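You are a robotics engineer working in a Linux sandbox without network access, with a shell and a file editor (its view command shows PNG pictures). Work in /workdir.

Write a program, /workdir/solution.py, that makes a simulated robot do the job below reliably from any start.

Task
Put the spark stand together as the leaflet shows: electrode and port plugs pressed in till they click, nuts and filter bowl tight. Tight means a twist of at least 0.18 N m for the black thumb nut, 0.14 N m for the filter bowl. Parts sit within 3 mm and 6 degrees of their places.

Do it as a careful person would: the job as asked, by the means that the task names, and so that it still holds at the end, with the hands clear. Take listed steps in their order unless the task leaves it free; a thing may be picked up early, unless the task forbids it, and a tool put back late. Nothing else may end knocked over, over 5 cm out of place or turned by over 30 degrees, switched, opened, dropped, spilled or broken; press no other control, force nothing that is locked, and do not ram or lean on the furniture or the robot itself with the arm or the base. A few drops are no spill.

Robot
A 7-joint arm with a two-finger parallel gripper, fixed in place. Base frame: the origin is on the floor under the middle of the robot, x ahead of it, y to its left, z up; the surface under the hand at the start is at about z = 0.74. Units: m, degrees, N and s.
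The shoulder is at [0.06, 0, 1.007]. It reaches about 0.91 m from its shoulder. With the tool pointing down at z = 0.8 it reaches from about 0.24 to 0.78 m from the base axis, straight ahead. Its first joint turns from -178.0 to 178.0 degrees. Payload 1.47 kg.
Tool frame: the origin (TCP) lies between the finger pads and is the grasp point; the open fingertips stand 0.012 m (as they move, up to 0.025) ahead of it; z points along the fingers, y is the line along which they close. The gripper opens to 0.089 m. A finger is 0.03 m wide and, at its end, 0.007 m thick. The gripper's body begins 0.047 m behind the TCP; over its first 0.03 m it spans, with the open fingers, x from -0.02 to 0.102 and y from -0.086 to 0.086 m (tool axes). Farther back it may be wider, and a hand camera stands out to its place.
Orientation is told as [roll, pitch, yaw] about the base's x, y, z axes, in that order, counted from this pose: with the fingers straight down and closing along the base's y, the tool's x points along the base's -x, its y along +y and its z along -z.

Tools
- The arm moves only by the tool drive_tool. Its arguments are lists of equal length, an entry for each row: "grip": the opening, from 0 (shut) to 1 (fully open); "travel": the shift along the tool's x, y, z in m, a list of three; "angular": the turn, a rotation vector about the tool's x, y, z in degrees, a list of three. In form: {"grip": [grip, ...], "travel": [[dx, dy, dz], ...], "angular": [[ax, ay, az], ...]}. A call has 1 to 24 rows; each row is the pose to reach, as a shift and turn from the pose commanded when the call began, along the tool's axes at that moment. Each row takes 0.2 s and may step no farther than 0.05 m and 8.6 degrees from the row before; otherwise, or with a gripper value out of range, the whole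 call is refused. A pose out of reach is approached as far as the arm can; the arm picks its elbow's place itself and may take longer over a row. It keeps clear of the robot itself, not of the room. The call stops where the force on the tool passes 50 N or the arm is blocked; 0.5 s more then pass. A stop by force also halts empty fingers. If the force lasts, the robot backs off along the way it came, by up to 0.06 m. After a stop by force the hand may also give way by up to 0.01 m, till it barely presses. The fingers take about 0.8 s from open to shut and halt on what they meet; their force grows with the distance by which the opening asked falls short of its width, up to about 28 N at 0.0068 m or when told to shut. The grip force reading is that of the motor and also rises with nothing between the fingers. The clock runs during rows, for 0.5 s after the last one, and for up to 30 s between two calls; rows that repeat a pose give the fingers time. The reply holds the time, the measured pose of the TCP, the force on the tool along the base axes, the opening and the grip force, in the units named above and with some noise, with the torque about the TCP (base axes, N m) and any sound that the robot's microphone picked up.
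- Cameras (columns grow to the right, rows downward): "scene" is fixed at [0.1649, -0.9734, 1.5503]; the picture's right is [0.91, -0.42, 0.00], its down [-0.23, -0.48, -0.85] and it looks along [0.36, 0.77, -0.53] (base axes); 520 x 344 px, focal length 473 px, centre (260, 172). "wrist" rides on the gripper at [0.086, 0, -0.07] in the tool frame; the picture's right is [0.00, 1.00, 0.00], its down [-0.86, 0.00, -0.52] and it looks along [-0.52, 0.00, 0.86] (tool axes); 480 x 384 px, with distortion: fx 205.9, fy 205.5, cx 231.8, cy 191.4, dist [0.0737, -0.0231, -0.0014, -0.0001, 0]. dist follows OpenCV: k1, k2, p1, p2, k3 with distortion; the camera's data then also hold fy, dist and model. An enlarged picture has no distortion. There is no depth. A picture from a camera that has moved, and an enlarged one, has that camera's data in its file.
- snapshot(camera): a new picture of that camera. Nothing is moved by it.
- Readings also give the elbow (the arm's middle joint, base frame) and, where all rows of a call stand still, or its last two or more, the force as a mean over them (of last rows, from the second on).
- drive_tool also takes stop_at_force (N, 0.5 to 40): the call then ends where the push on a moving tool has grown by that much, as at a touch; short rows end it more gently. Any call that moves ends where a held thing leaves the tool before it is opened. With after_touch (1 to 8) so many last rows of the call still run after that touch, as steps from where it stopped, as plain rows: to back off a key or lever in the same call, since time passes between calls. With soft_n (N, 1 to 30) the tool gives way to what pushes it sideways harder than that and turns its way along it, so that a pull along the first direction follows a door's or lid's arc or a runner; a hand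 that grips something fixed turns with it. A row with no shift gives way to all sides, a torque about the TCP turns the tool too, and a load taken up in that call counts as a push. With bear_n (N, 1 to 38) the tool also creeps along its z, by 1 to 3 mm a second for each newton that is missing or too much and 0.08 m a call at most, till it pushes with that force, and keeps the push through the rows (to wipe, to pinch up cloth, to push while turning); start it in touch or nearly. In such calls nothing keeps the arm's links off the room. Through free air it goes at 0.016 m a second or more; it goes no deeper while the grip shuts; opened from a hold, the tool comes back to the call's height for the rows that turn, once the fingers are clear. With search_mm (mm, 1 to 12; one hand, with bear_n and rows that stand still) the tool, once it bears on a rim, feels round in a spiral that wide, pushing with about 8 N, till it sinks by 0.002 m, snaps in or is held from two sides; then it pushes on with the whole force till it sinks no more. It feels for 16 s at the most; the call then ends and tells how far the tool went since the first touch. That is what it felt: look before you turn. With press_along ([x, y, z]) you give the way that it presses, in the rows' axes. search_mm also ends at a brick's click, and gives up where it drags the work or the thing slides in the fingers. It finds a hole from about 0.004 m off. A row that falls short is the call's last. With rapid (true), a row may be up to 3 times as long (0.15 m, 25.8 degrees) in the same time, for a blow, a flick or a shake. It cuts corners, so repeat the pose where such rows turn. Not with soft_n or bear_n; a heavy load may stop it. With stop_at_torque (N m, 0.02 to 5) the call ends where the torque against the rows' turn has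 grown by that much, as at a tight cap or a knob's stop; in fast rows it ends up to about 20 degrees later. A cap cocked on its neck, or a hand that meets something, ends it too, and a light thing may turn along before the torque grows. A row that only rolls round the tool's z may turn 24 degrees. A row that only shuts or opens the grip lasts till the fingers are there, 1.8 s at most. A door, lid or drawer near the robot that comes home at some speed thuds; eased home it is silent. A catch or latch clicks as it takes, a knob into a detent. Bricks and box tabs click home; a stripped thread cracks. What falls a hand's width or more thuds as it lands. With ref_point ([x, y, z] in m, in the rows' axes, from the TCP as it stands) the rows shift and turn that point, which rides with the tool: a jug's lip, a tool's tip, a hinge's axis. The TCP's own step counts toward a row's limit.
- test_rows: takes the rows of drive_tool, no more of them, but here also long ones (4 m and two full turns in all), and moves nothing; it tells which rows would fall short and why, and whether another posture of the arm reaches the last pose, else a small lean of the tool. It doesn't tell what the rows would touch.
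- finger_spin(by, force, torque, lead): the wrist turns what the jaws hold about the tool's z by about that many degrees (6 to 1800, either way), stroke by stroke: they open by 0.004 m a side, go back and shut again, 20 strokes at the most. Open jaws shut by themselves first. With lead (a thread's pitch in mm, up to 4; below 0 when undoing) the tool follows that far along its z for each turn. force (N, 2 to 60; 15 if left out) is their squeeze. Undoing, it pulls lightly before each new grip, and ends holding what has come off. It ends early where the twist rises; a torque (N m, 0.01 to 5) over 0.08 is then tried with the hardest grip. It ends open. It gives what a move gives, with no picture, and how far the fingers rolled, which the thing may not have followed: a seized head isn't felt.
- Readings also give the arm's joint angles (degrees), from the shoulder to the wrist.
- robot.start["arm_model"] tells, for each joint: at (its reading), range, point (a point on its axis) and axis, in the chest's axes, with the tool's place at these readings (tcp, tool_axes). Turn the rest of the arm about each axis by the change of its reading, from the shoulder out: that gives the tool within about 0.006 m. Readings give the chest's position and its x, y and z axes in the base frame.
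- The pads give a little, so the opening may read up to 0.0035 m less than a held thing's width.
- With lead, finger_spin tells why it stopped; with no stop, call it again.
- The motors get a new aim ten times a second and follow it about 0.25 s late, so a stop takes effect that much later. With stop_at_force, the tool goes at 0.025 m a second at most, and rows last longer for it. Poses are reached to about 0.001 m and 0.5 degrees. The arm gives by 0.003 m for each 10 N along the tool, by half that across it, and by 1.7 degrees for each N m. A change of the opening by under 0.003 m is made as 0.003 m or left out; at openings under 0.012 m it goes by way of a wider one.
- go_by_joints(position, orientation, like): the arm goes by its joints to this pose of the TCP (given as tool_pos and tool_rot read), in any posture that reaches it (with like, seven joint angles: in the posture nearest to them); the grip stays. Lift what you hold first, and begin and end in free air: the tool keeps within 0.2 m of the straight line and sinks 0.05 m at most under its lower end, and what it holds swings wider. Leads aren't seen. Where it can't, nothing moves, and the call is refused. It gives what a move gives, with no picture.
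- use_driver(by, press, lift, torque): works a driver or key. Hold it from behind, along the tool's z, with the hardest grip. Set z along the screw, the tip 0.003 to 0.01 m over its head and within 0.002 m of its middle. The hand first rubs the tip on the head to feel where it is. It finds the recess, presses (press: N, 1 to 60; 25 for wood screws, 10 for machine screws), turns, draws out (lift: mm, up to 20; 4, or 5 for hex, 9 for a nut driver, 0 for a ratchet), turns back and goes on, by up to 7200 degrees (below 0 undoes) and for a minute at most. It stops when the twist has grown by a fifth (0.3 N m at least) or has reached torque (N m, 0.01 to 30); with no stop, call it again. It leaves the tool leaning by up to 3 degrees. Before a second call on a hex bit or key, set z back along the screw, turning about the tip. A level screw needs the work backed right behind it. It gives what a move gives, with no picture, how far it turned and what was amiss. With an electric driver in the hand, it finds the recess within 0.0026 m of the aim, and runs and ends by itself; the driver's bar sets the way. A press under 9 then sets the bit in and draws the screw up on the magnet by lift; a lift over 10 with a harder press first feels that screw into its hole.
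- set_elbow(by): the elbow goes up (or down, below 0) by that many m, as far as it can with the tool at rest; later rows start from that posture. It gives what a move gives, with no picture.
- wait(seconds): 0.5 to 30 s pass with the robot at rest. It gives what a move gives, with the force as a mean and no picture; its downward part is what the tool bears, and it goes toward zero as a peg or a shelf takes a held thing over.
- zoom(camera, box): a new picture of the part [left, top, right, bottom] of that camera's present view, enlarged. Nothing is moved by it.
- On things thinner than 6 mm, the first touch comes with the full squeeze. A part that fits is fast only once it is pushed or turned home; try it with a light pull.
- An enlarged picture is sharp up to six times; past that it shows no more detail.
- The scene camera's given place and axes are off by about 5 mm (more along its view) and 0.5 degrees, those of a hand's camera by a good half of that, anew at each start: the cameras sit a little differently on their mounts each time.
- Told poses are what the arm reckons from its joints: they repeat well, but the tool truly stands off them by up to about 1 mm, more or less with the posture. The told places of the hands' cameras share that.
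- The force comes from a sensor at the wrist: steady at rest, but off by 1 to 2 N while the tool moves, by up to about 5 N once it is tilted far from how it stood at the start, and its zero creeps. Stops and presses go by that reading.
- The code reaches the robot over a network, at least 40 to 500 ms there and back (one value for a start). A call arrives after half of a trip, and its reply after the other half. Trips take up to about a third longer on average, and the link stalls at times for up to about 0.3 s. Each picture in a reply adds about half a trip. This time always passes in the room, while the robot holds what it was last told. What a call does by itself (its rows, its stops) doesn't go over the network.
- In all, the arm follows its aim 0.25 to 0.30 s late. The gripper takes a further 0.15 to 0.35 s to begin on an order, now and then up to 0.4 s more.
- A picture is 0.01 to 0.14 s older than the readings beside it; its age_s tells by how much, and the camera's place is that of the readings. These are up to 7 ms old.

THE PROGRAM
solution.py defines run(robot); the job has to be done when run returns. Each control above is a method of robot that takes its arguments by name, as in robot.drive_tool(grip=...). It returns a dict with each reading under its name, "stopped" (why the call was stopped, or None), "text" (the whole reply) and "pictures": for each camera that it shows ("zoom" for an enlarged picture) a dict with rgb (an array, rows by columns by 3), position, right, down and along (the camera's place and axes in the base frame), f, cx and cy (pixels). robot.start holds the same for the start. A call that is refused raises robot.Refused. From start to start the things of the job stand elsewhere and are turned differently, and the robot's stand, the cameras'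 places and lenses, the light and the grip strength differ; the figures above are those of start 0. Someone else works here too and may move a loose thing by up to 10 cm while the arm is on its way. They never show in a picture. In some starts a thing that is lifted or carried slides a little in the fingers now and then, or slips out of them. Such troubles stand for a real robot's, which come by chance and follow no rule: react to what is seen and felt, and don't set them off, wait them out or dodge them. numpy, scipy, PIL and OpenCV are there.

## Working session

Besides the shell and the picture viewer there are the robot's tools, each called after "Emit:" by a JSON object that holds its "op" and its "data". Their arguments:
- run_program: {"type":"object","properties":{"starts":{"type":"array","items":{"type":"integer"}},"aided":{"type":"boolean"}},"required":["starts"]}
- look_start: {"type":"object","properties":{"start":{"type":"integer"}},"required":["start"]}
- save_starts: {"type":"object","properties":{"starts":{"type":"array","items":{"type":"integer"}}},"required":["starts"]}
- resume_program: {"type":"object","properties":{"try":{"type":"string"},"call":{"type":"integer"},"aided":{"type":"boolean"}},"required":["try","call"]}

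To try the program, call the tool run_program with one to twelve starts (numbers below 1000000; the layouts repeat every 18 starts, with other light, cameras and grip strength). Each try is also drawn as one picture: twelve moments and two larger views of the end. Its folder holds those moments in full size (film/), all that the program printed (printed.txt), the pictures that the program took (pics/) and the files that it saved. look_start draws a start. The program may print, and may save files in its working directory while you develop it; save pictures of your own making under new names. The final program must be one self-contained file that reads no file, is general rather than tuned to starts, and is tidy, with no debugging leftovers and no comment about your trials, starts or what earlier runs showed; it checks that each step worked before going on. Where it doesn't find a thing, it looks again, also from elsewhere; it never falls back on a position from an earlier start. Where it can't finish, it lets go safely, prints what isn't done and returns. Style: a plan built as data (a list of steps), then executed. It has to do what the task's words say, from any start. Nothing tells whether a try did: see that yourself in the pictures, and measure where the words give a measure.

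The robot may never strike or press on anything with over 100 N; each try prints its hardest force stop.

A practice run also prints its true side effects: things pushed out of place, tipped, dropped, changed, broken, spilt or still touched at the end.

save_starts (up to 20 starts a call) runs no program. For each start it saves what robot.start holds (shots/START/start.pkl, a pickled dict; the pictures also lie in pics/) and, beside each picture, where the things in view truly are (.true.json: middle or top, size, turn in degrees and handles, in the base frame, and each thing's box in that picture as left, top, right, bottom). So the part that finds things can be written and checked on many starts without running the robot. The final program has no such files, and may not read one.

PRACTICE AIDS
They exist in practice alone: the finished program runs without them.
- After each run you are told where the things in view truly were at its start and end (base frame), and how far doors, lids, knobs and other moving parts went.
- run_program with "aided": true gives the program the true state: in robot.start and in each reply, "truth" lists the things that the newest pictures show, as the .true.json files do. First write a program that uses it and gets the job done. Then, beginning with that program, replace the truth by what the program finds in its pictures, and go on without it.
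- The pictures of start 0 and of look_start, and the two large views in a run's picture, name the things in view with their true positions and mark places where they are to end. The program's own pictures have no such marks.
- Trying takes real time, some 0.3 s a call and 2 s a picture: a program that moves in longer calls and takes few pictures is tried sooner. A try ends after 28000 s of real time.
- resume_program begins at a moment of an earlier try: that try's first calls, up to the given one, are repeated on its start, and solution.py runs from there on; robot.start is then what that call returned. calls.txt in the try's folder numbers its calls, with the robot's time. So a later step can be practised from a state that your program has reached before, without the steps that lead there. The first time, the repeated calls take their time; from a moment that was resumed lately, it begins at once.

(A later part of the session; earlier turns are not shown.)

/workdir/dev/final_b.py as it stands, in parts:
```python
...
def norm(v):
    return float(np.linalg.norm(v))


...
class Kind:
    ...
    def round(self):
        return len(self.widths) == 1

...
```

Emit:
{"op": "run_program", "data": {"starts": [74,76,77,78,79,80,81,82,83,84,85,87], "aided": false}}

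```text
start 74: the program ran to its end; ended at 4006 s after 2411 calls; force stops 0; side effects: none; picture: runs/048_start74/film.png
truly, at the start (base frame, m): spark stand base middle [0.579, 0.018, 0.788], turned -84.0 degrees; ceramic insulator middle [0.533, 0.353, 0.767], turned 6.0 degrees; sealing ring middle [0.635, 0.225, 0.762], turned -90.0 degrees; copper chamber ring middle [0.686, 0.373, 0.759], turned 81.0 degrees; sample table plate middle [0.712, 0.27, 0.764], turned -90.0 degrees; window slide middle [0.644, -0.303, 0.771], turned -91.0 degrees; filter cartridge middle [0.542, -0.169, 0.768], turned -36.0 degrees; brass electrode middle [0.565, 0.22, 0.779], turned -90.0 degrees; black thumb nut middle [0.723, -0.204, 0.757], turned -91.0 degrees; black thumb nut middle [0.657, -0.263, 0.757], turned -175.0 degrees; filter bowl middle [0.601, -0.142, 0.767], turned 42.0 degrees; blue port plug middle [0.582, -0.222, 0.759], turned -71.0 degrees; red port plug middle [0.743, -0.157, 0.759], turned -175.0 degrees; electrode rest middle [0.565, 0.22, 0.759], turned -90.0 degrees; plug stand middle [0.569, -0.264, 0.756], turned -91.0 degrees; spark chamber board middle [0.64, 0.27, 0.75], turned -90.0 degrees
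truly, at the end (base frame, m): spark stand base middle [0.579, 0.018, 0.788], turned -84.0 degrees; ceramic insulator middle [0.583, 0.07, 0.78], turned 47.0 degrees; sealing ring middle [0.584, 0.069, 0.782], turned -39.0 degrees; copper chamber ring middle [0.584, 0.069, 0.797], turned 87.0 degrees; sample table plate middle [0.583, 0.071, 0.813], turned -83.0 degrees; window slide middle [0.644, -0.303, 0.771], turned -91.0 degrees; filter cartridge middle [0.542, -0.169, 0.768], turned -36.0 degrees; brass electrode middle [0.583, 0.07, 0.788], turned -53.0 degrees; black thumb nut middle [0.588, 0.031, 0.825], turned -45.0 degrees; black thumb nut middle [0.579, 0.11, 0.824], turned 83.0 degrees; filter bowl middle [0.601, -0.142, 0.767], turned 42.0 degrees; blue port plug middle [0.582, -0.222, 0.759], turned -71.0 degrees; red port plug middle [0.743, -0.157, 0.759], turned 179.0 degrees; electrode rest middle [0.565, 0.22, 0.759], turned -90.0 degrees; spark chamber board middle [0.64, 0.27, 0.75], turned -90.0 degrees; spark stand leaflet middle [0.892, -0.008, 0.873], turned -88.0 degrees
Done: fit the ceramic insulator
Done: fit the brass electrode
Done: fit the sealing ring
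Done: fit the copper chamber ring
Done: fit the sample table plate
Done: fit the black thumb nut
Done: fit the black thumb nut
Setback in the step to tighten the black thumb nuts: a twist of 0.18 N m is not held
Setback in the step to tighten the black thumb nuts: a twist of 0.18 N m is not held
Setback in the step to tighten the black thumb nuts: a twist of 0.18 N m is not held
Setback in the step to tighten the black thumb nuts: a twist of 0.18 N m is not held
Setback in the step to tighten the black thumb nuts: a twist of 0.18 N m is not held
Setback in the step to tighten the black thumb nuts: a twist of 0.18 N m is not held
Setback in the step to tighten the black thumb nuts: a twist of 0.18 N m is not held
Setback in the step to tighten the black thumb nuts: a twist of 0.18 N m is not held
Setback in the step to tighten the black thumb nuts: a twist of 0.18 N m is not held
Not done: tighten the black thumb nuts, fit the window slide, fit the filter cartridge, fit the filter bowl, tighten the filter bowl, fit the blue port plug, fit the red port plug

start 76: the program ran to its end; ended at 1657 s after 736 calls; force stops 0; side effects: none; picture: runs/048_start76/film.png
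truly, at the start (base frame, m): spark stand base middle [0.6, 0.067, 0.788], turned -88.0 degrees; ceramic insulator middle [0.505, 0.389, 0.767], turned -60.0 degrees; sealing ring middle [0.593, 0.274, 0.762], turned -96.0 degrees; copper chamber ring middle [0.632, 0.41, 0.762], turned -105.0 degrees; sample table plate middle [0.674, 0.311, 0.764], turned -96.0 degrees; window slide middle [0.59, -0.25, 0.771], turned -90.0 degrees; filter cartridge middle [0.671, -0.209, 0.768], turned 135.0 degrees; brass electrode middle [0.523, 0.276, 0.779], turned -96.0 degrees; black thumb nut middle [0.679, -0.16, 0.757], turned 61.0 degrees; black thumb nut middle [0.576, -0.201, 0.757], turned -168.0 degrees; filter bowl middle [0.515, -0.145, 0.776], turned -90.0 degrees; blue port plug middle [0.609, -0.143, 0.759], turned 94.0 degrees; red port plug middle [0.664, -0.289, 0.759], turned -126.0 degrees; plug stand middle [0.515, -0.212, 0.756], turned -90.0 degrees; argon line board middle [0.59, -0.2, 0.75], turned -90.0 degrees; plug stand middle [0.515, -0.267, 0.756], turned -90.0 degrees
truly, at the end (base frame, m): spark stand base middle [0.599, 0.067, 0.788], turned -88.0 degrees; sealing ring middle [0.609, 0.119, 0.782], turned -64.0 degrees; copper chamber ring middle [0.608, 0.118, 0.797], turned -74.0 degrees; sample table plate middle [0.607, 0.118, 0.813], turned -88.0 degrees; window slide middle [0.621, 0.037, 0.779], turned 92.0 degrees; brass electrode middle [0.608, 0.119, 0.788], turned -64.0 degrees; black thumb nut middle [0.609, 0.079, 0.824], turned -80.0 degrees; black thumb nut middle [0.606, 0.159, 0.824], turned 172.0 degrees; filter bowl middle [0.624, -0.02, 0.791], turned -73.0 degrees; blue port plug middle [0.558, 0.033, 0.772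], turned 178.0 degrees; red port plug middle [0.56, -0.027, 0.772], turned -115.0 degrees; argon line board middle [0.59, -0.2, 0.75], turned -90.0 degrees; plug stand middle [0.515, -0.212, 0.756], turned -90.0 degrees; spark stand leaflet middle [0.839, -0.027, 0.873], turned -85.0 degrees; plug stand middle [0.515, -0.267, 0.756], turned -90.0 degrees; electrode rest middle [0.522, 0.275, 0.759], turned -96.0 degrees
Done: fit the ceramic insulator
Done: fit the brass electrode
Done: fit the sealing ring
Done: fit the copper chamber ring
Done: fit the sample table plate
Setback in the step to fit the black thumb nut: the black thumb nut does not sit right in its place
Done: fit the black thumb nut
Done: fit the black thumb nut
Done: tighten the black thumb nuts
Done: fit the window slide
Done: fit the filter cartridge
Done: fit the filter bowl
Done: tighten the filter bowl
Done: fit the blue port plug
Done: fit the red port plug

start 77: the program ran to its end; ended at 1789 s after 747 calls; force stops 0; side effects: none; picture: runs/048_start77/film.png
truly, at the start (base frame, m): spark stand base middle [0.518, -0.026, 0.788], turned -172.0 degrees; ceramic insulator middle [0.443, 0.334, 0.755], turned -93.0 degrees; sealing ring middle [0.583, 0.199, 0.762], turned -93.0 degrees; copper chamber ring middle [0.691, 0.34, 0.76], turned -166.0 degrees; sample table plate middle [0.663, 0.24, 0.764], turned -93.0 degrees; window slide middle [0.579, -0.302, 0.771], turned -91.0 degrees; filter cartridge middle [0.594, -0.245, 0.768], turned -34.0 degrees; brass electrode middle [0.513, 0.198, 0.779], turned -93.0 degrees; black thumb nut middle [0.672, -0.151, 0.752], turned 14.0 degrees; black thumb nut middle [0.657, -0.304, 0.757], turned -91.0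 degrees; filter bowl middle [0.586, -0.175, 0.771], turned 133.0 degrees; blue port plug middle [0.631, -0.256, 0.759], turned -178.0 degrees; red port plug middle [0.717, -0.261, 0.749], turned -15.0 degrees; plug stand middle [0.505, -0.263, 0.756], turned -91.0 degrees; plug stand middle [0.503, -0.318, 0.756], turned -91.0 degrees; argon line board middle [0.58, -0.253, 0.75], turned -91.0 degrees
truly, at the end (base frame, m): spark stand base middle [0.518, -0.026, 0.788], turned -172.0 degrees; sealing ring middle [0.571, -0.028, 0.782], turned -115.0 degrees; copper chamber ring middle [0.571, -0.029, 0.797], turned 115.0 degrees; sample table plate middle [0.571, -0.028, 0.813], turned -172.0 degrees; window slide middle [0.491, -0.051, 0.779], turned 8.0 degrees; black thumb nut middle [0.61, -0.023, 0.824], turned -164.0 degrees; black thumb nut middle [0.531, -0.035, 0.824], turned -157.0 degrees; filter bowl middle [0.434, -0.061, 0.791], turned -39.0 degrees; blue port plug middle [0.48, 0.011, 0.772], turned 62.0 degrees; red port plug middle [0.421, 0.002, 0.772], turned -33.0 degrees; electrode rest middle [0.513, 0.198, 0.759], turned -93.0 degrees; plug stand middle [0.505, -0.263, 0.756], turned -91.0 degrees; spark chamber board middle [0.591, 0.244, 0.75], turned -93.0 degrees; argon line board middle [0.58, -0.253, 0.75], turned -91.0 degrees; plug stand middle [0.503, -0.318, 0.756], turned -91.0 degrees
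Done: fit the ceramic insulator
Done: fit the brass electrode
Done: fit the sealing ring
Done: fit the copper chamber ring
Done: fit the sample table plate
Done: fit the black thumb nut
Done: fit the black thumb nut
Done: tighten the black thumb nuts
Done: fit the window slide
Done: fit the filter cartridge
Done: fit the filter bowl
Done: tighten the filter bowl
Done: fit the blue port plug
Done: fit the red port plug

start 78: the program ran to its end; ended at 2056 s after 820 calls; force stops 0; side effects: none; picture: runs/048_start78/film.png
truly, at the start (base frame, m): spark stand base middle [0.543, -0.106, 0.788], turned -35.0 degrees; ceramic insulator middle [0.499, 0.286, 0.754], turned 2.0 degrees; sealing ring middle [0.603, 0.109, 0.762], turned -92.0 degrees; copper chamber ring middle [0.599, 0.219, 0.762], turned 29.0 degrees; sample table plate middle [0.681, 0.151, 0.764], turned -92.0 degrees; window slide middle [0.59, -0.4, 0.771], turned -90.0 degrees; filter cartridge middle [0.606, -0.272, 0.768], turned -176.0 degrees; brass electrode middle [0.533, 0.106, 0.779], turned -92.0 degrees; black thumb nut middle [0.614, -0.361, 0.757], turned -14.0 degrees; black thumb nut middle [0.668, -0.4, 0.757], turned -90.0 degrees; filter bowl middle [0.493, -0.28, 0.771], turned -97.0 degrees; blue port plug middle [0.643, -0.294, 0.759], turned -92.0 degrees; red port plug middle [0.739, -0.327, 0.749], turned 41.0 degrees; electrode rest middle [0.533, 0.106, 0.759], turned -92.0 degrees; spark chamber board middle [0.609, 0.153, 0.75], turned -92.0 degrees
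truly, at the end (base frame, m): spark stand base middle [0.521, -0.101, 0.788], turned -31.0 degrees; sealing ring middle [0.482, -0.066, 0.782], turned -108.0 degrees; copper chamber ring middle [0.483, -0.067, 0.797], turned 7.0 degrees; sample table plate middle [0.482, -0.067, 0.813], turned 149.0 degrees; window slide middle [0.557, -0.099, 0.779], turned -31.0 degrees; black thumb nut middle [0.447, -0.046, 0.824], turned -30.0 degrees; black thumb nut middle [0.516, -0.086, 0.824], turned -155.0 degrees; filter bowl middle [0.608, -0.127, 0.791], turned -13.0 degrees; blue port plug middle [0.528, -0.154, 0.772], turned -176.0 degrees; red port plug middle [0.579, -0.184, 0.772], turned 47.0 degrees; argon line board middle [0.59, -0.35, 0.75], turned -90.0 degrees; plug stand middle [0.515, -0.362, 0.756], turned -90.0 degrees; spark stand leaflet middle [0.851, -0.096, 0.873], turned -89.0 degrees; plug stand middle [0.515, -0.417, 0.756], turned -90.0 degrees; electrode rest middle [0.532, 0.106, 0.759], turned -92.0 degrees; spark chamber board middle [0.609, 0.153, 0.75], turned -92.0 degrees
Done: fit the ceramic insulator
Done: fit the brass electrode
Done: fit the sealing ring
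Done: fit the copper chamber ring
Setback in the step to fit the sample table plate: the arm was stopped on its way: stopped in row 21: the held thing left the tool; the commanded pose is now the measured one
Setback in the step to fit the sample table plate: the sample table plate slipped out
Setback in the step to fit the sample table plate: the sample table plate slipped out
Done: fit the sample table plate
Done: fit the black thumb nut
Done: fit the black thumb nut
Done: tighten the black thumb nuts
Done: fit the window slide
Done: fit the filter cartridge
Done: fit the filter bowl
Done: tighten the filter bowl
Done: fit the blue port plug
Done: fit the red port plug

start 79: the program ran to its end; ended at 1667 s after 687 calls; force stops 0; side effects: none; picture: runs/048_start79/film.png
truly, at the start (base frame, m): spark stand base middle [0.585, 0.081, 0.788], turned 3.0 degrees; ceramic insulator middle [0.702, 0.385, 0.767], turned 141.0 degrees; sealing ring middle [0.591, 0.259, 0.762], turned -95.0 degrees; copper chamber ring middle [0.598, 0.37, 0.762], turned 131.0 degrees; sample table plate middle [0.671, 0.297, 0.764], turned -95.0 degrees; window slide middle [0.59, -0.25, 0.771], turned -90.0 degrees; filter cartridge middle [0.575, -0.181, 0.768], turned -104.0 degrees; brass electrode middle [0.521, 0.26, 0.779], turned -95.0 degrees; black thumb nut middle [0.621, -0.125, 0.757], turned 25.0 degrees; black thumb nut middle [0.613, -0.069, 0.747], turned -167.0 degrees; filter bowl middle [0.515, -0.145, 0.776], turned -90.0 degrees; blue port plug middle [0.654, -0.178, 0.759], turned -167.0 degrees; red port plug middle [0.63, -0.275, 0.759], turned -180.0 degrees; plug stand middle [0.515, -0.212, 0.756], turned -90.0 degrees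; plug stand middle [0.515, -0.267, 0.756], turned -90.0 degrees; argon line board middle [0.59, -0.2, 0.75], turned -90.0 degrees
truly, at the end (base frame, m): spark stand base middle [0.585, 0.081, 0.788], turned 3.0 degrees; sealing ring middle [0.534, 0.088, 0.782], turned -108.0 degrees; sample table plate middle [0.534, 0.087, 0.813], turned -177.0 degrees; window slide middle [0.614, 0.102, 0.779], turned 3.0 degrees; brass electrode middle [0.533, 0.088, 0.788], turned -107.0 degrees; black thumb nut middle [0.573, 0.09, 0.824], turned -25.0 degrees; black thumb nut middle [0.493, 0.086, 0.824], turned 178.0 degrees; filter bowl middle [0.672, 0.107, 0.791], turned -72.0 degrees; blue port plug middle [0.619, 0.04, 0.772], turned -54.0 degrees; red port plug middle [0.679, 0.043, 0.772], turned -98.0 degrees; spark stand leaflet middle [0.848, 0.062, 0.873], turned -88.0 degrees; argon line board middle [0.59, -0.2, 0.75], turned -90.0 degrees; electrode rest middle [0.521, 0.259, 0.759], turned -95.0 degrees; spark chamber board middle [0.6, 0.303, 0.75], turned -95.0 degrees; plug stand middle [0.515, -0.212, 0.756], turned -90.0 degrees; plug stand middle [0.515, -0.267, 0.756], turned -90.0 degrees
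Done: fit the ceramic insulator
Done: fit the brass electrode
Done: fit the sealing ring
Done: fit the copper chamber ring
Done: fit the sample table plate
Done: fit the black thumb nut
Done: fit the black thumb nut
Done: tighten the black thumb nuts
Done: fit the window slide
Done: fit the filter cartridge
Done: fit the filter bowl
Done: tighten the filter bowl
Done: fit the blue port plug
Done: fit the red port plug

start 80: the program ran to its end; ended at 1807 s after 761 calls; force stops 0; side effects: none; picture: runs/048_start80/film.png
truly, at the start (base frame, m): spark stand base middle [0.558, -0.033, 0.788], turned -170.0 degrees; ceramic insulator middle [0.563, 0.266, 0.767], turned -96.0 degrees; sealing ring middle [0.635, 0.225, 0.762], turned -90.0 degrees; copper chamber ring middle [0.622, 0.374, 0.759], turned -127.0 degrees; sample table plate middle [0.712, 0.27, 0.764], turned -90.0 degrees; window slide middle [0.647, -0.292, 0.771], turned -89.0 degrees; filter cartridge middle [0.646, -0.192, 0.768], turned -89.0 degrees; brass electrode middle [0.565, 0.22, 0.779], turned -90.0 degrees; black thumb nut middle [0.725, -0.238, 0.757], turned 89.0 degrees; black thumb nut middle [0.67, -0.252, 0.757], turned -179.0 degrees; filter bowl middle [0.733, -0.147, 0.771], turned -174.0 degrees; blue port plug middle [0.608, -0.252, 0.759], turned -98.0 degrees; red port plug middle [0.63, -0.325, 0.759], turned 171.0 degrees; plug stand middle [0.572, -0.255, 0.756], turned -89.0 degrees; plug stand middle [0.573, -0.31, 0.756], turned -89.0 degrees; argon line board middle [0.646, -0.242, 0.75], turned -89.0 degrees
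truly, at the end (base frame, m): spark stand base middle [0.558, -0.033, 0.788], turned -171.0 degrees; sealing ring middle [0.612, -0.035, 0.782], turned -111.0 degrees; copper chamber ring middle [0.611, -0.034, 0.797], turned 139.0 degrees; sample table plate middle [0.611, -0.034, 0.813], turned -171.0 degrees; window slide middle [0.532, -0.058, 0.779], turned 9.0 degrees; black thumb nut middle [0.65, -0.028, 0.824], turned 6.0 degrees; black thumb nut middle [0.572, -0.041, 0.824], turned -180.0 degrees; filter bowl middle [0.475, -0.069, 0.791], turned -77.0 degrees; blue port plug middle [0.52, 0.003, 0.772], turned 133.0 degrees; red port plug middle [0.46, -0.007, 0.772], turned 14.0 degrees; electrode rest middle [0.565, 0.22, 0.759], turned -90.0 degrees; argon line board middle [0.646, -0.242, 0.75], turned -89.0 degrees; spark chamber board middle [0.64, 0.27, 0.75], turned -90.0 degrees
Done: fit the ceramic insulator
Done: fit the brass electrode
Done: fit the sealing ring
Done: fit the copper chamber ring
Done: fit the sample table plate
Done: fit the black thumb nut
Done: fit the black thumb nut
Done: tighten the black thumb nuts
Done: fit the window slide
Done: fit the filter cartridge
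Done: fit the filter bowl
Done: tighten the filter bowl
Done: fit the blue port plug
Done: fit the red port plug

start 81: the program ran to its end; ended at 1575 s after 757 calls; force stops 0; side effects: none; picture: runs/048_start81/film.png
truly, at the start (base frame, m): spark stand base middle [0.653, 0.073, 0.788], turned -95.0 degrees; ceramic insulator middle [0.502, 0.426, 0.754], turned 56.0 degrees; sealing ring middle [0.635, 0.275, 0.762], turned -90.0 degrees; copper chamber ring middle [0.68, 0.422, 0.76], turned -116.0 degrees; sample table plate middle [0.712, 0.32, 0.764], turned -90.0 degrees; window slide middle [0.64, -0.25, 0.771], turned -90.0 degrees; filter cartridge middle [0.671, -0.189, 0.768], turned -15.0 degrees; brass electrode middle [0.565, 0.27, 0.779], turned -90.0 degrees; black thumb nut middle [0.59, -0.095, 0.75], turned -97.0 degrees; black thumb nut middle [0.694, -0.097, 0.752], turned -14.0 degrees; filter bowl middle [0.551, -0.149, 0.771], turned 88.0 degrees; blue port plug middle [0.644, -0.112, 0.759], turned 93.0 degrees; red port plug middle [0.562, -0.318, 0.749], turned -62.0 degrees; electrode rest middle [0.565, 0.27, 0.759], turned -90.0 degrees; plug stand middle [0.565, -0.212, 0.756], turned -90.0 degrees; argon line board middle [0.64, -0.2, 0.75], turned -90.0 degrees
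truly, at the end (base frame, m): spark stand base middle [0.653, 0.073, 0.788], turned -95.0 degrees; sealing ring middle [0.667, 0.124, 0.782], turned -64.0 degrees; copper chamber ring middle [0.667, 0.125, 0.797], turned -104.0 degrees; sample table plate middle [0.666, 0.125, 0.813], turned 85.0 degrees; window slide middle [0.67, 0.042, 0.779], turned 85.0 degrees; brass electrode middle [0.667, 0.124, 0.788], turned -64.0 degrees; black thumb nut middle [0.671, 0.164, 0.824], turned 158.0 degrees; black thumb nut middle [0.664, 0.084, 0.824], turned 167.0 degrees; filter bowl middle [0.668, -0.017, 0.791], turned -113.0 degrees; blue port plug middle [0.608, 0.045, 0.772], turned -159.0 degrees; red port plug middle [0.604, -0.015, 0.772], turned 52.0 degrees; plug stand middle [0.565, -0.212, 0.756], turned -90.0 degrees; argon line board middle [0.64, -0.2, 0.75], turned -90.0 degrees; spark stand leaflet middle [0.894, 0.011, 0.873], turned -91.0 degrees; plug stand middle [0.565, -0.267, 0.756], turned -90.0 degrees; electrode rest middle [0.565, 0.27, 0.759], turned -90.0 degrees
Done: fit the ceramic insulator
Done: fit the brass electrode
Done: fit the sealing ring
Done: fit the copper chamber ring
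Done: fit the sample table plate
Done: fit the black thumb nut
Done: fit the black thumb nut
Done: tighten the black thumb nuts
Done: fit the window slide
Done: fit the filter cartridge
Done: fit the filter bowl
Done: tighten the filter bowl
Done: fit the blue port plug
Done: fit the red port plug

start 82: the program ran to its end; ended at 1761 s after 792 calls; force stops 0; side effects: none; picture: runs/048_start82/film.png
truly, at the start (base frame, m): spark stand base middle [0.527, -0.045, 0.788], turned -1.0 degrees; ceramic insulator middle [0.487, 0.242, 0.767], turned 80.0 degrees; sealing ring middle [0.601, 0.141, 0.762], turned -81.0 degrees; copper chamber ring middle [0.563, 0.275, 0.762], turned -64.0 degrees; sample table plate middle [0.669, 0.198, 0.764], turned -81.0 degrees; window slide middle [0.59, -0.4, 0.771], turned -90.0 degrees; filter cartridge middle [0.612, -0.323, 0.768], turned -90.0 degrees; brass electrode middle [0.532, 0.125, 0.779], turned -81.0 degrees; black thumb nut middle [0.624, -0.248, 0.752], turned -128.0 degrees; black thumb nut middle [0.591, -0.365, 0.757], turned 91.0 degrees; filter bowl middle [0.491, -0.209, 0.761], turned 21.0 degrees; blue port plug middle [0.666, -0.314, 0.759], turned 72.0 degrees; red port plug middle [0.589, -0.44, 0.759], turned 27.0 degrees; electrode rest middle [0.532, 0.125, 0.759], turned -81.0 degrees; spark chamber board middle [0.598, 0.186, 0.75], turned -81.0 degrees
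truly, at the end (base frame, m): spark stand base middle [0.527, -0.044, 0.788], turned -1.0 degrees; sealing ring middle [0.476, -0.033, 0.782], turned -97.0 degrees; copper chamber ring middle [0.476, -0.033, 0.797], turned -95.0 degrees; sample table plate middle [0.476, -0.034, 0.813], turned 179.0 degrees; window slide middle [0.557, -0.025, 0.779], turned 0.0 degrees; black thumb nut middle [0.435, -0.033, 0.824], turned -119.0 degrees; black thumb nut middle [0.515, -0.034, 0.824], turned 88.0 degrees; filter bowl middle [0.615, -0.024, 0.791], turned -32.0 degrees; blue port plug middle [0.558, -0.087, 0.772], turned 77.0 degrees; red port plug middle [0.618, -0.088, 0.772], turned -64.0 degrees; spark stand leaflet middle [0.853, -0.083, 0.873], turned -93.0 degrees; electrode rest middle [0.532, 0.124, 0.759], turned -81.0 degrees; argon line board middle [0.59, -0.35, 0.75], turned -90.0 degrees; spark chamber board middle [0.598, 0.186, 0.75], turned -81.0 degrees; plug stand middle [0.515, -0.362, 0.756], turned -90.0 degrees; plug stand middle [0.515, -0.417, 0.756], turned -90.0 degrees
Setback in the step to fit the ceramic insulator: the arm was stopped on its way: stopped in row 8: the held thing left the tool; the commanded pose is now the measured one
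Done: fit the ceramic insulator
Done: fit the brass electrode
Done: fit the sealing ring
Done: fit the copper chamber ring
Done: fit the sample table plate
Done: fit the black thumb nut
Done: fit the black thumb nut
Done: tighten the black thumb nuts
Done: fit the window slide
Done: fit the filter cartridge
Done: fit the filter bowl
Done: tighten the filter bowl
Setback in the step to fit the blue port plug: the arm was stopped on its way: stopped in row 19: the held thing left the tool; the commanded pose is now the measured one
Done: fit the blue port plug
Done: fit the red port plug

start 83: the program ran to its end; ended at 1783 s after 810 calls; force stops 0; side effects: none; picture: runs/048_start83/film.png
truly, at the start (base frame, m): spark stand base middle [0.536, 0.036, 0.788], turned -175.0 degrees; ceramic insulator middle [0.449, 0.318, 0.755], turned -90.0 degrees; sealing ring middle [0.6, 0.206, 0.762], turned -85.0 degrees; copper chamber ring middle [0.577, 0.279, 0.762], turned 106.0 degrees; sample table plate middle [0.673, 0.258, 0.764], turned -85.0 degrees; window slide middle [0.59, -0.3, 0.771], turned -90.0 degrees; filter cartridge middle [0.568, -0.225, 0.768], turned -99.0 degrees; brass electrode middle [0.531, 0.195, 0.779], turned -85.0 degrees; black thumb nut middle [0.638, -0.169, 0.757], turned -25.0 degrees; black thumb nut middle [0.668, -0.3, 0.757], turned -90.0 degrees; filter bowl middle [0.679, -0.228, 0.771], turned -145.0 degrees; blue port plug middle [0.605, -0.219, 0.759], turned -69.0 degrees; red port plug middle [0.467, -0.338, 0.752], turned -134.0 degrees; electrode rest middle [0.531, 0.195, 0.759], turned -85.0 degrees; plug stand middle [0.515, -0.262, 0.756], turned -90.0 degrees; spark chamber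 board middle [0.601, 0.251, 0.75], turned -85.0 degrees
truly, at the end (base frame, m): spark stand base middle [0.536, 0.036, 0.788], turned -175.0 degrees; sealing ring middle [0.589, 0.032, 0.782], turned -66.0 degrees; copper chamber ring middle [0.59, 0.031, 0.797], turned 81.0 degrees; sample table plate middle [0.59, 0.032, 0.813], turned -175.0 degrees; window slide middle [0.508, 0.013, 0.779], turned 5.0 degrees; black thumb nut middle [0.629, 0.035, 0.824], turned -39.0 degrees; black thumb nut middle [0.549, 0.027, 0.824], turned -106.0 degrees; filter bowl middle [0.45, 0.006, 0.791], turned -36.0 degrees; blue port plug middle [0.5, 0.075, 0.772], turned 153.0 degrees; red port plug middle [0.441, 0.069, 0.772], turned 114.0 degrees; electrode rest middle [0.531, 0.194, 0.759], turned -85.0 degrees; spark chamber board middle [0.601, 0.251, 0.75], turned -85.0 degrees; plug stand middle [0.515, -0.262, 0.756], turned -90.0 degrees; argon line board middle [0.59, -0.25, 0.75], turned -90.0 degrees; spark stand leaflet middle [0.845, 0.012, 0.873], turned -89.0 degrees; plug stand middle [0.515, -0.317, 0.756], turned -90.0 degrees
Done: fit the ceramic insulator
Done: fit the brass electrode
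Done: fit the sealing ring
Done: fit the copper chamber ring
Done: fit the sample table plate
Done: fit the black thumb nut
Setback in the step to fit the black thumb nut: the arm was stopped on its way: stopped in row 12: the held thing left the tool; the commanded pose is now the measured one
Done: fit the black thumb nut
Done: tighten the black thumb nuts
Done: fit the window slide
Done: fit the filter cartridge
Done: fit the filter bowl
Done: tighten the filter bowl
Done: fit the blue port plug
Setback in the step to fit the red port plug: the arm was stopped on its way: stopped in row 19: the held thing left the tool; the commanded pose is now the measured one
Done: fit the red port plug

start 84: the program ran to its end; ended at 1891 s after 777 calls; force stops 0; side effects: none; picture: runs/048_start84/film.png
truly, at the start (base frame, m): spark stand base middle [0.556, -0.129, 0.788], turned -160.0 degrees; ceramic insulator middle [0.486, 0.15, 0.767], turned -2.0 degrees; sealing ring middle [0.583, 0.075, 0.762], turned -87.0 degrees; copper chamber ring middle [0.542, 0.203, 0.762], turned -161.0 degrees; sample table plate middle [0.657, 0.124, 0.764], turned -87.0 degrees; window slide middle [0.59, -0.45, 0.771], turned -90.0 degrees; filter cartridge middle [0.573, -0.337, 0.768], turned 16.0 degrees; brass electrode middle [0.513, 0.066, 0.779], turned -87.0 degrees; black thumb nut middle [0.631, -0.295, 0.75], turned -76.0 degrees; black thumb nut middle [0.665, -0.402, 0.757], turned 63.0 degrees; filter bowl middle [0.521, -0.306, 0.77], turned 37.0 degrees; blue port plug middle [0.559, -0.402, 0.759], turned -103.0 degrees; red port plug middle [0.431, -0.488, 0.749], turned -75.0 degrees; electrode rest middle [0.513, 0.066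, 0.759], turned -87.0 degrees; spark chamber board middle [0.586, 0.12, 0.75], turned -87.0 degrees
truly, at the end (base frame, m): spark stand base middle [0.556, -0.129, 0.788], turned -160.0 degrees; sample table plate middle [0.609, -0.12, 0.813], turned -160.0 degrees; window slide middle [0.535, -0.159, 0.779], turned 21.0 degrees; black thumb nut middle [0.646, -0.107, 0.824], turned -86.0 degrees; black thumb nut middle [0.571, -0.135, 0.824], turned -8.0 degrees; filter bowl middle [0.481, -0.181, 0.791], turned 46.0 degrees; blue port plug middle [0.512, -0.101, 0.772], turned 107.0 degrees; red port plug middle [0.456, -0.122, 0.772], turned -81.0 degrees; electrode rest middle [0.513, 0.066, 0.759], turned -87.0 degrees; spark chamber board middle [0.586, 0.12, 0.75], turned -87.0 degrees; plug stand middle [0.515, -0.412, 0.756], turned -90.0 degrees; argon line board middle [0.59, -0.4, 0.75], turned -90.0 degrees; spark stand leaflet middle [0.839, -0.093, 0.873], turned -96.0 degrees; plug stand middle [0.515, -0.467, 0.756], turned -90.0 degrees
Done: fit the ceramic insulator
Done: fit the brass electrode
Done: fit the sealing ring
Done: fit the copper chamber ring
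Done: fit the sample table plate
Done: fit the black thumb nut
Done: fit the black thumb nut
Done: tighten the black thumb nuts
Done: fit the window slide
Done: fit the filter cartridge
Done: fit the filter bowl
Done: tighten the filter bowl
Done: fit the blue port plug
Done: fit the red port plug

start 85: the program ran to its end; ended at 1625 s after 744 calls; force stops 0; side effects: none; picture: runs/048_start85/film.png
truly, at the start (base frame, m): spark stand base middle [0.632, -0.024, 0.788], turned 177.0 degrees; ceramic insulator middle [0.642, 0.28, 0.767], turned 99.0 degrees; sealing ring middle [0.643, 0.189, 0.762], turned -92.0 degrees; copper chamber ring middle [0.715, 0.334, 0.76], turned -67.0 degrees; sample table plate middle [0.721, 0.231, 0.764], turned -92.0 degrees; window slide middle [0.64, -0.3, 0.771], turned -90.0 degrees; filter cartridge middle [0.68, -0.204, 0.768], turned 26.0 degrees; brass electrode middle [0.573, 0.186, 0.779], turned -92.0 degrees; black thumb nut middle [0.675, -0.145, 0.753], turned 152.0 degrees; black thumb nut middle [0.719, -0.267, 0.757], turned -139.0 degrees; filter bowl middle [0.587, -0.199, 0.771], turned 99.0 degrees; blue port plug middle [0.538, -0.195, 0.759], turned 160.0 degrees; red port plug middle [0.565, -0.317, 0.766], turned -90.0 degrees; plug stand middle [0.565, -0.317, 0.756], turned -90.0 degrees; plug stand middle [0.565, -0.262, 0.756], turned -90.0 degrees; argon line board middle [0.64, -0.25, 0.75], turned -90.0 degrees
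truly, at the end (base frame, m): spark stand base middle [0.632, -0.024, 0.788], turned 177.0 degrees; sealing ring middle [0.684, -0.037, 0.782], turned -111.0 degrees; copper chamber ring middle [0.683, -0.038, 0.797], turned -131.0 degrees; sample table plate middle [0.683, -0.037, 0.813], turned 176.0 degrees; window slide middle [0.601, -0.042, 0.779], turned -4.0 degrees; black thumb nut middle [0.723, -0.039, 0.824], turned 7.0 degrees; black thumb nut middle [0.643, -0.035, 0.824], turned 136.0 degrees; filter bowl middle [0.543, -0.041, 0.791], turned -96.0 degrees; blue port plug middle [0.602, 0.02, 0.772], turned 115.0 degrees; red port plug middle [0.542, 0.023, 0.772], turned -107.0 degrees; electrode rest middle [0.572, 0.186, 0.759], turned -92.0 degrees; spark chamber board middle [0.649, 0.234, 0.75], turned -92.0 degrees; plug stand middle [0.565, -0.262, 0.756], turned -90.0 degrees; argon line board middle [0.64, -0.25, 0.75], turned -90.0 degrees; spark stand leaflet middle [0.892, 0.002, 0.873], turned -91.0 degrees; plug stand middle [0.565, -0.317, 0.756], turned -90.0 degrees
Done: fit the ceramic insulator
Done: fit the brass electrode
Done: fit the sealing ring
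Done: fit the copper chamber ring
Done: fit the sample table plate
Done: fit the black thumb nut
Done: fit the black thumb nut
Done: tighten the black thumb nuts
Done: fit the window slide
Done: fit the filter cartridge
Done: fit the filter bowl
Done: tighten the filter bowl
Done: fit the blue port plug
Done: fit the red port plug

start 87: the program ran to its end; ended at 1665 s after 779 calls; force stops 0; side effects: none; picture: runs/048_start87/film.png
truly, at the start (base frame, m): spark stand base middle [0.592, 0.068, 0.788], turned -66.0 degrees; ceramic insulator middle [0.495, 0.435, 0.755], turned 87.0 degrees; sealing ring middle [0.644, 0.294, 0.762], turned -85.0 degrees; copper chamber ring middle [0.643, 0.362, 0.762], turned -108.0 degrees; sample table plate middle [0.717, 0.345, 0.764], turned -85.0 degrees; window slide middle [0.64, -0.25, 0.771], turned -90.0 degrees; filter cartridge middle [0.621, -0.081, 0.751], turned -170.0 degrees; brass electrode middle [0.574, 0.284, 0.779], turned -85.0 degrees; black thumb nut middle [0.645, -0.151, 0.757], turned -44.0 degrees; black thumb nut middle [0.718, -0.25, 0.757], turned -90.0 degrees; filter bowl middle [0.538, -0.124, 0.77], turned -117.0 degrees; blue port plug middle [0.683, -0.199, 0.759], turned -170.0 degrees; red port plug middle [0.732, -0.316, 0.749], turned -79.0 degrees; plug stand middle [0.565, -0.212, 0.756], turned -90.0 degrees; argon line board middle [0.64, -0.2, 0.75], turned -90.0 degrees; electrode rest middle [0.574, 0.284, 0.759], turned -85.0 degrees
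truly, at the end (base frame, m): spark stand base middle [0.592, 0.068, 0.788], turned -66.0 degrees; sealing ring middle [0.581, 0.12, 0.782], turned -167.0 degrees; copper chamber ring middle [0.58, 0.119, 0.797], turned -55.0 degrees; sample table plate middle [0.579, 0.119, 0.813], turned 113.0 degrees; window slide middle [0.622, 0.048, 0.779], turned -66.0 degrees; brass electrode middle [0.58, 0.119, 0.788], turned -150.0 degrees; black thumb nut middle [0.564, 0.156, 0.824], turned -94.0 degrees; black thumb nut middle [0.596, 0.083, 0.824], turned -151.0 degrees; filter bowl middle [0.648, -0.004, 0.791], turned -92.0 degrees; blue port plug middle [0.566, 0.022, 0.772], turned 128.0 degrees; red port plug middle [0.591, -0.033, 0.772], turned -62.0 degrees; plug stand middle [0.565, -0.212, 0.756], turned -90.0 degrees; argon line board middle [0.64, -0.2, 0.75], turned -90.0 degrees; plug stand middle [0.565, -0.267, 0.756], turned -90.0 degrees; spark stand leaflet middle [0.896, 0.067, 0.873], turned -93.0 degrees; electrode rest middle [0.574, 0.283, 0.759], turned -85.0 degrees
Done: fit the ceramic insulator
Done: fit the brass electrode
Done: fit the sealing ring
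Done: fit the copper chamber ring
Done: fit the sample table plate
Done: fit the black thumb nut
Done: fit the black thumb nut
Done: tighten the black thumb nuts
Done: fit the window slide
Done: fit the filter cartridge
Done: fit the filter bowl
Done: tighten the filter bowl
Done: fit the blue port plug
Done: fit the red port plug
```

```bash
cd /workdir; cat > dev/t29.py <<'E'
import numpy as np
D={
76:((599,67,-88),dict(seal=(609,119,782),ring=(608,118,797),plate=(607,118,813,-88),slide=(621,37,779,92),el=(608,119,788),n1=(609,79,824),n2=(606,159,824),bowl=(624,-20,791),blue=(558,33,772),red=(560,-27,772))),
77:((518,-26,-172),dict(seal=(571,-28,782),ring=(571,-29,797),plate=(571,-28,813,-172),slide=(491,-51,779,8),n1=(610,-23,824),n2=(531,-35,824),bowl=(434,-61,791),blue=(480,11,772),red=(421,2,772))),
78:((521,-101,-31),dict(seal=(482,-66,782),ring=(483,-67,797),plate=(482,-67,813,149),slide=(557,-99,779,-31),n1=(447,-46,824),n2=(516,-86,824),bowl=(608,-127,791),blue=(528,-154,772),red=(579,-184,772))),
79:((585,81,3),dict(seal=(534,88,782),plate=(534,87,813,-177),slide=(614,102,779,3),el=(533,88,788),n1=(573,90,824),n2=(493,86,824),bowl=(672,107,791),blue=(619,40,772),red=(679,43,772))),
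80:((558,-33,-171),dict(seal=(612,-35,782),ring=(611,-34,797),plate=(611,-34,813,-171),slide=(532,-58,779,9),n1=(650,-28,824),n2=(572,-41,824),bowl=(475,-69,791),blue=(520,3,772),red=(460,-7,772))),
81:((653,73,-95),dict(seal=(667,124,782),ring=(667,125,797),plate=(666,125,813,85),slide=(670,42,779,85),el=(667,124,788),n1=(671,164,824),n2=(664,84,824),bowl=(668,-17,791),blue=(608,45,772),red=(604,-15,772))),
82:((527,-44,-1),dict(seal=(476,-33,782),ring=(476,-33,797),plate=(476,-34,813,179),slide=(557,-25,779,0),n1=(435,-33,824),n2=(515,-34,824),bowl=(615,-24,791),blue=(558,-87,772),red=(618,-88,772))),
83:((536,36,-175),dict(seal=(589,32,782),ring=(590,31,797),plate=(590,32,813,-175),slide=(508,13,779,5),n1=(629,35,824),n2=(549,27,824),bowl=(450,6,791),blue=(500,75,772),red=(441,69,772))),
84:((556,-129,-160),dict(plate=(609,-120,813,-160),slide=(535,-159,779,21),n1=(646,-107,824),n2=(571,-135,824),bowl=(481,-181,791),blue=(512,-101,772),red=(456,-122,772))),
85:((632,-24,177),dict(seal=(684,-37,782),ring=(683,-38,797),plate=(683,-37,813,176),slide=(601,-42,779,-4),n1=(723,-39,824),n2=(643,-35,824),bowl=(543,-41,791),blue=(602,20,772),red=(542,23,772))),
87:((592,68,-66),dict(seal=(581,120,782),ring=(580,119,797),plate=(579,119,813,113),slide=(622,48,779,-66),el=(580,119,788),n1=(564,156,824),n2=(596,83,824),bowl=(648,-4,791),blue=(566,22,772),red=(591,-33,772))),
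}
B=(-52,12); G=dict(seal=[(*B,782.5)],ring=[(*B,797)],plate=[(*B,813)],el=[(*B,788.5)],slide=[(30,22,779)],n1=[(-92,12,824.5),(-12,12,824.5)],bowl=[(88,24,790.5)],blue=[(32,-40,772)],red=[(92,-40,772)]); G['n2']=G['n1']
allr={}
for s,((x,y,a),P) in D.items():
    c,n=np.cos(np.radians(a)),np.sin(np.radians(a)); row={}
    for k,p in P.items():
        l=np.array([c*(p[0]-x)+n*(p[1]-y),-n*(p[0]-x)+c*(p[1]-y),p[2]])
        d=min((l-g for g in G[k]),key=np.linalg.norm); allr.setdefault(k,[]).append(d); row[k]=round(float(np.linalg.norm(d)),1)
    print(s,row,[int((P[k][3]-a+90)%180-90) for k in('plate','slide')])
for k,v in allr.items(): print(k,np.mean(v,0).round(1),np.std(v,0).round(1))
E
python3 dev/t29.py; awk '{print $4}' runs/048_start74/calls.txt | sort | uniq -c; grep -n finger_spin runs/048_start74/calls.txt; ls runs/048_start74/pics | wc -l;  ls runs/048_start74/pics | grep png | tr '\n' ' '
```

```text
76 {'seal': 0.7, 'ring': 1.8, 'plate': 2.6, 'slide': 1.3, 'el': 1.3, 'n1': 1.7, 'n2': 1.9, 'bowl': 2.1, 'blue': 2.2, 'red': 2.3} [0, 0]
77 {'seal': 2.7, 'ring': 1.7, 'plate': 2.7, 'slide': 1.0, 'n1': 2.3, 'n2': 1.4, 'bowl': 1.1, 'blue': 2.0, 'red': 1.2} [0, 0]
78 {'seal': 2.2, 'ring': 3.1, 'plate': 3.1, 'slide': 1.8, 'n1': 3.0, 'n2': 1.8, 'bowl': 1.6, 'blue': 2.2, 'red': 1.4} [0, 0]
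79 {'seal': 2.8, 'plate': 3.6, 'slide': 2.5, 'el': 2.4, 'n1': 2.5, 'n2': 2.3, 'bowl': 2.6, 'blue': 2.7, 'red': 2.9} [0, 0]
80 {'seal': 1.9, 'ring': 2.7, 'plate': 2.7, 'slide': 1.4, 'n1': 2.6, 'n2': 2.1, 'bowl': 1.6, 'blue': 1.5, 'red': 1.2} [0, 0]
81 {'seal': 2.5, 'ring': 2.8, 'plate': 3.7, 'slide': 2.4, 'el': 2.5, 'n1': 2.1, 'n2': 2.1, 'bowl': 1.4, 'blue': 2.4, 'red': 1.1} [0, 0]
82 {'seal': 2.1, 'ring': 2.1, 'plate': 3.0, 'slide': 2.5, 'n1': 2.7, 'n2': 2.3, 'bowl': 2.5, 'blue': 2.5, 'red': 2.4} [0, 1]
83 {'seal': 3.5, 'ring': 2.7, 'plate': 3.6, 'slide': 1.5, 'n1': 3.0, 'n2': 2.0, 'bowl': 1.7, 'blue': 2.0, 'red': 1.2} [0, 0]
84 {'plate': 2.5, 'slide': 1.0, 'n1': 2.0, 'n2': 1.3, 'bowl': 1.0, 'blue': 1.4, 'red': 0.9} [0, 1]
85 {'seal': 1.9, 'ring': 0.8, 'plate': 1.7, 'slide': 2.4, 'n1': 1.9, 'n2': 1.7, 'bowl': 2.4, 'blue': 2.4, 'red': 2.3} [-1, -1]
87 {'seal': 1.0, 'ring': 2.3, 'plate': 3.1, 'slide': 2.8, 'el': 2.3, 'n1': 1.9, 'n2': 2.3, 'bowl': 2.3, 'blue': 2.5, 'red': 2.0} [-1, 0]
seal [ 0.1 -1.9 -0.5] [0.7 0.9 0. ]
ring [ 0.3 -2.   0. ] [1.  0.6 0. ]
plate [ 0.1 -2.8  0. ] [0.9 0.5 0. ]
slide [-0.  -1.8  0. ] [0.4 0.6 0. ]
el [ 0.3 -2.  -0.5] [0.2 0.5 0. ]
n1 [ 0.1 -2.2 -0.5] [0.3 0.5 0. ]
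n2 [ 0.  -1.8 -0.5] [0.3 0.3 0. ]
bowl [ 0.1 -1.7  0.5] [0.3 0.6 0. ]
blue [ 0.1 -2.1  0. ] [0.5 0.4 0. ]
red [ 0.1 -1.7  0. ] [0.4 0.7 0. ]
   2294 drive_tool
      5 finger_spin
    112 zoom
185:185 466.2 s finger_spin
186:186 528.4 s finger_spin
187:187 550.1 s finger_spin
221:221 674.4 s finger_spin
222:222 712.4 s finger_spin
228
000_scene.png 000_wrist.png 004_zoom.png 005_zoom.png 006_zoom.png 009_zoom.png 011_zoom.png 014_zoom.png 018_zoom.png 021_zoom.png 024_zoom.png 026_zoom.png 029_zoom.png 031_zoom.png 034_zoom.png 036_zoom.png 039_zoom.png 046_zoom.png 047_zoom.png 061_zoom.png 063_zoom.png 066_zoom.png 068_zoom.png 070_zoom.png 078_zoom.png 079_zoom.png 088_zoom.png 091_zoom.png 093_zoom.png 1027_zoom.png 1029_zoom.png 104_zoom.png 107_zoom.png 109_zoom.png 111_zoom.png 114_zoom.png 120_zoom.png 121_zoom.png 1238_zoom.png 1239_zoom.png 1240_zoom.png 1242_zoom.png 1244_zoom.png 1246_zoom.png 1249_zoom.png 1251_zoom.png 1253_zoom.png 1255_zoom.png 1257_zoom.png 1259_zoom.png 1261_zoom.png 1263_zoom.png 130_zoom.png 132_zoom.png 134_zoom.png 137_zoom.png 140_zoom.png 1453_zoom.png 1455_zoom.png 147_zoom.png 148_zoom.png 156_zoom.png 158_zoom.png 160_zoom.png 1638_zoom.png 163_zoom.png 1640_zoom.png 165_zoom.png 172_zoom.png 173_zoom.png 185_zoom.png 1864_zoom.png 1865_zoom.png 1866_zoom.png 1868_zoom.png 1870_zoom.png 1872_zoom.png 1875_zoom.png 1877_zoom.png 1879_zoom.png 187_zoom.png 1881_zoom.png 1883_zoom.png 1885_zoom.png 1887_zoom.png 1889_zoom.png 189_zoom.png 191_zoom.png 194_zoom.png 200_zoom.png 201_zoom.png 2074_zoom.png 2076_zoom.png 209_zoom.png 211_zoom.png 213_zoom.png 223_zoom.png 2259_zoom.png 2261_zoom.png 226_zoom.png 228_zoom.png 230_zoom.png 233_zoom.png 239_zoom.png 240_zoom.png 249_zoom.png 251_zoom.png 253_zoom.png 262_zoom.png 264_zoom.png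 266_zoom.png 268_zoom.png 830_zoom.png 832_zoom.png 
```

View /workdir/runs/048_start74/film.png

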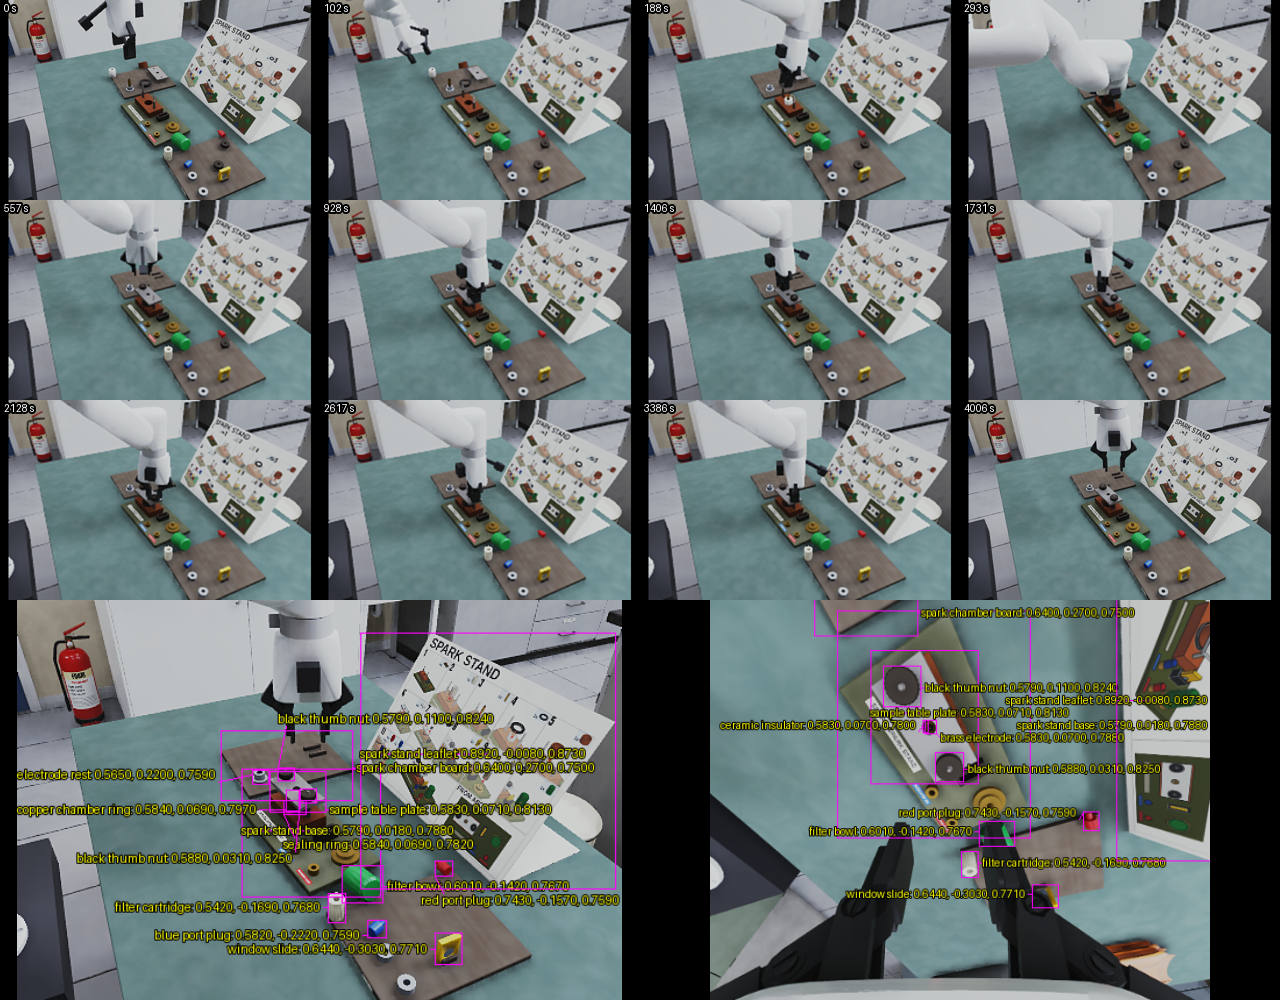

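```bash
cd /workdir; cat >> dev/t29.py <<'E'
off=np.mean(allr['blue']+allr['red']+allr['bowl']+allr['n1']+allr['n2'],0)*(1,1,0); print('offset of socketed parts',off.round(2))
print({k:round(float(np.linalg.norm(np.array(v)-off,axis=1).max()),1) for k,v in allr.items()})
E
python3 dev/t29.py | tail -2; awk 'NR>=176 && NR<=245 {printf "%s:%s:%s ", $1,$2,substr($4,1,1)}' runs/048_start74/calls.txt; echo; grep -n zoom runs/048_start74/calls.txt | awk '$0+0>225 {printf "%s ", $1"/"$2}' | cut -c1-900
```

```text
offset of socketed parts [ 0.1  -1.92 -0.  ]
{'seal': 1.8, 'ring': 1.9, 'plate': 2.1, 'slide': 1.1, 'el': 0.9, 'n1': 1.3, 'n2': 0.9, 'bowl': 1.2, 'blue': 1.2, 'red': 1.2}
176:390.0:d 177:392.6:d 178:392.8:z 179:395.4:d 180:395.6:z 181:397.9:d 182:398.1:z 183:400.5:d 184:401.8:d 185:466.2:f 186:528.4:f 187:550.1:f 188:551.4:d 189:554.1:d 190:554.2:z 191:556.7:d 192:556.9:z 193:560.3:d 194:560.5:z 195:563.8:d 196:563.9:z 197:571.7:d 198:574.9:d 199:575.0:z 200:577.3:d 201:578.7:d 202:580.4:d 203:581.7:d 204:585.5:d 205:585.7:z 206:586.2:z 207:587.9:d 208:589.2:d 209:590.5:d 210:593.9:d 211:595.4:d 212:596.8:d 213:599.4:d 214:599.6:z 215:602.2:d 216:602.4:z 217:604.6:d 218:604.8:z 219:607.2:d 220:608.6:d 221:674.4:f 222:712.4:f 223:713.7:d 224:716.1:d 225:716.3:z 226:719.0:d 227:719.1:z 228:721.4:d 229:721.5:z 230:724.0:d 231:724.2:z 232:726.6:d 233:728.7:d 234:730.1:d 235:731.6:d 236:733.1:d 237:734.5:d 238:735.8:d 239:737.1:d 240:738.5:d 241:739.8:d 242:741.1:d 243:742.5:d 244:743.8:d 245:745.3:d 
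227:227/719.1 229:229/721.5 231:231/724.2 779:779/1544.9 781:781/1547.5 972:972/1828.6 974:974/1831.3 1180:1180/2137.7 1181:1181/2138.6 1182:1182/2139.1 1184:1184/2142.7 1186:1186/2146.5 1188:1188/2149.9 1191:1191/2159.9 1193:1193/2163.1 1195:1195/2172.8 1197:1197/2176.2 1199:1199/2182.8 1201:1201/2185.4 1203:1203/2196.8 1205:1205/2199.4 1393:1393/2477.5 1395:1395/2480.1 1576:1576/2747.7 1578:1578/2750.5 1799:1799/3078.9 1800:1800/3079.7 1801:1801/3080.1 1803:1803/3083.5 1805:1805/3087.4 1807:1807/3090.8 1810:1810/3100.8 1812:1812/3104.0 1814:1814/3112.8 1816:1816/3116.2 1818:1818/3121.5 1820:1820/3124.3 1822:1822/3133.4 1824:1824/3135.9 2007:2007/3408.5 2009:2009/3411.1 2191:2191/3680.7 2193:2193/3683.3 
```

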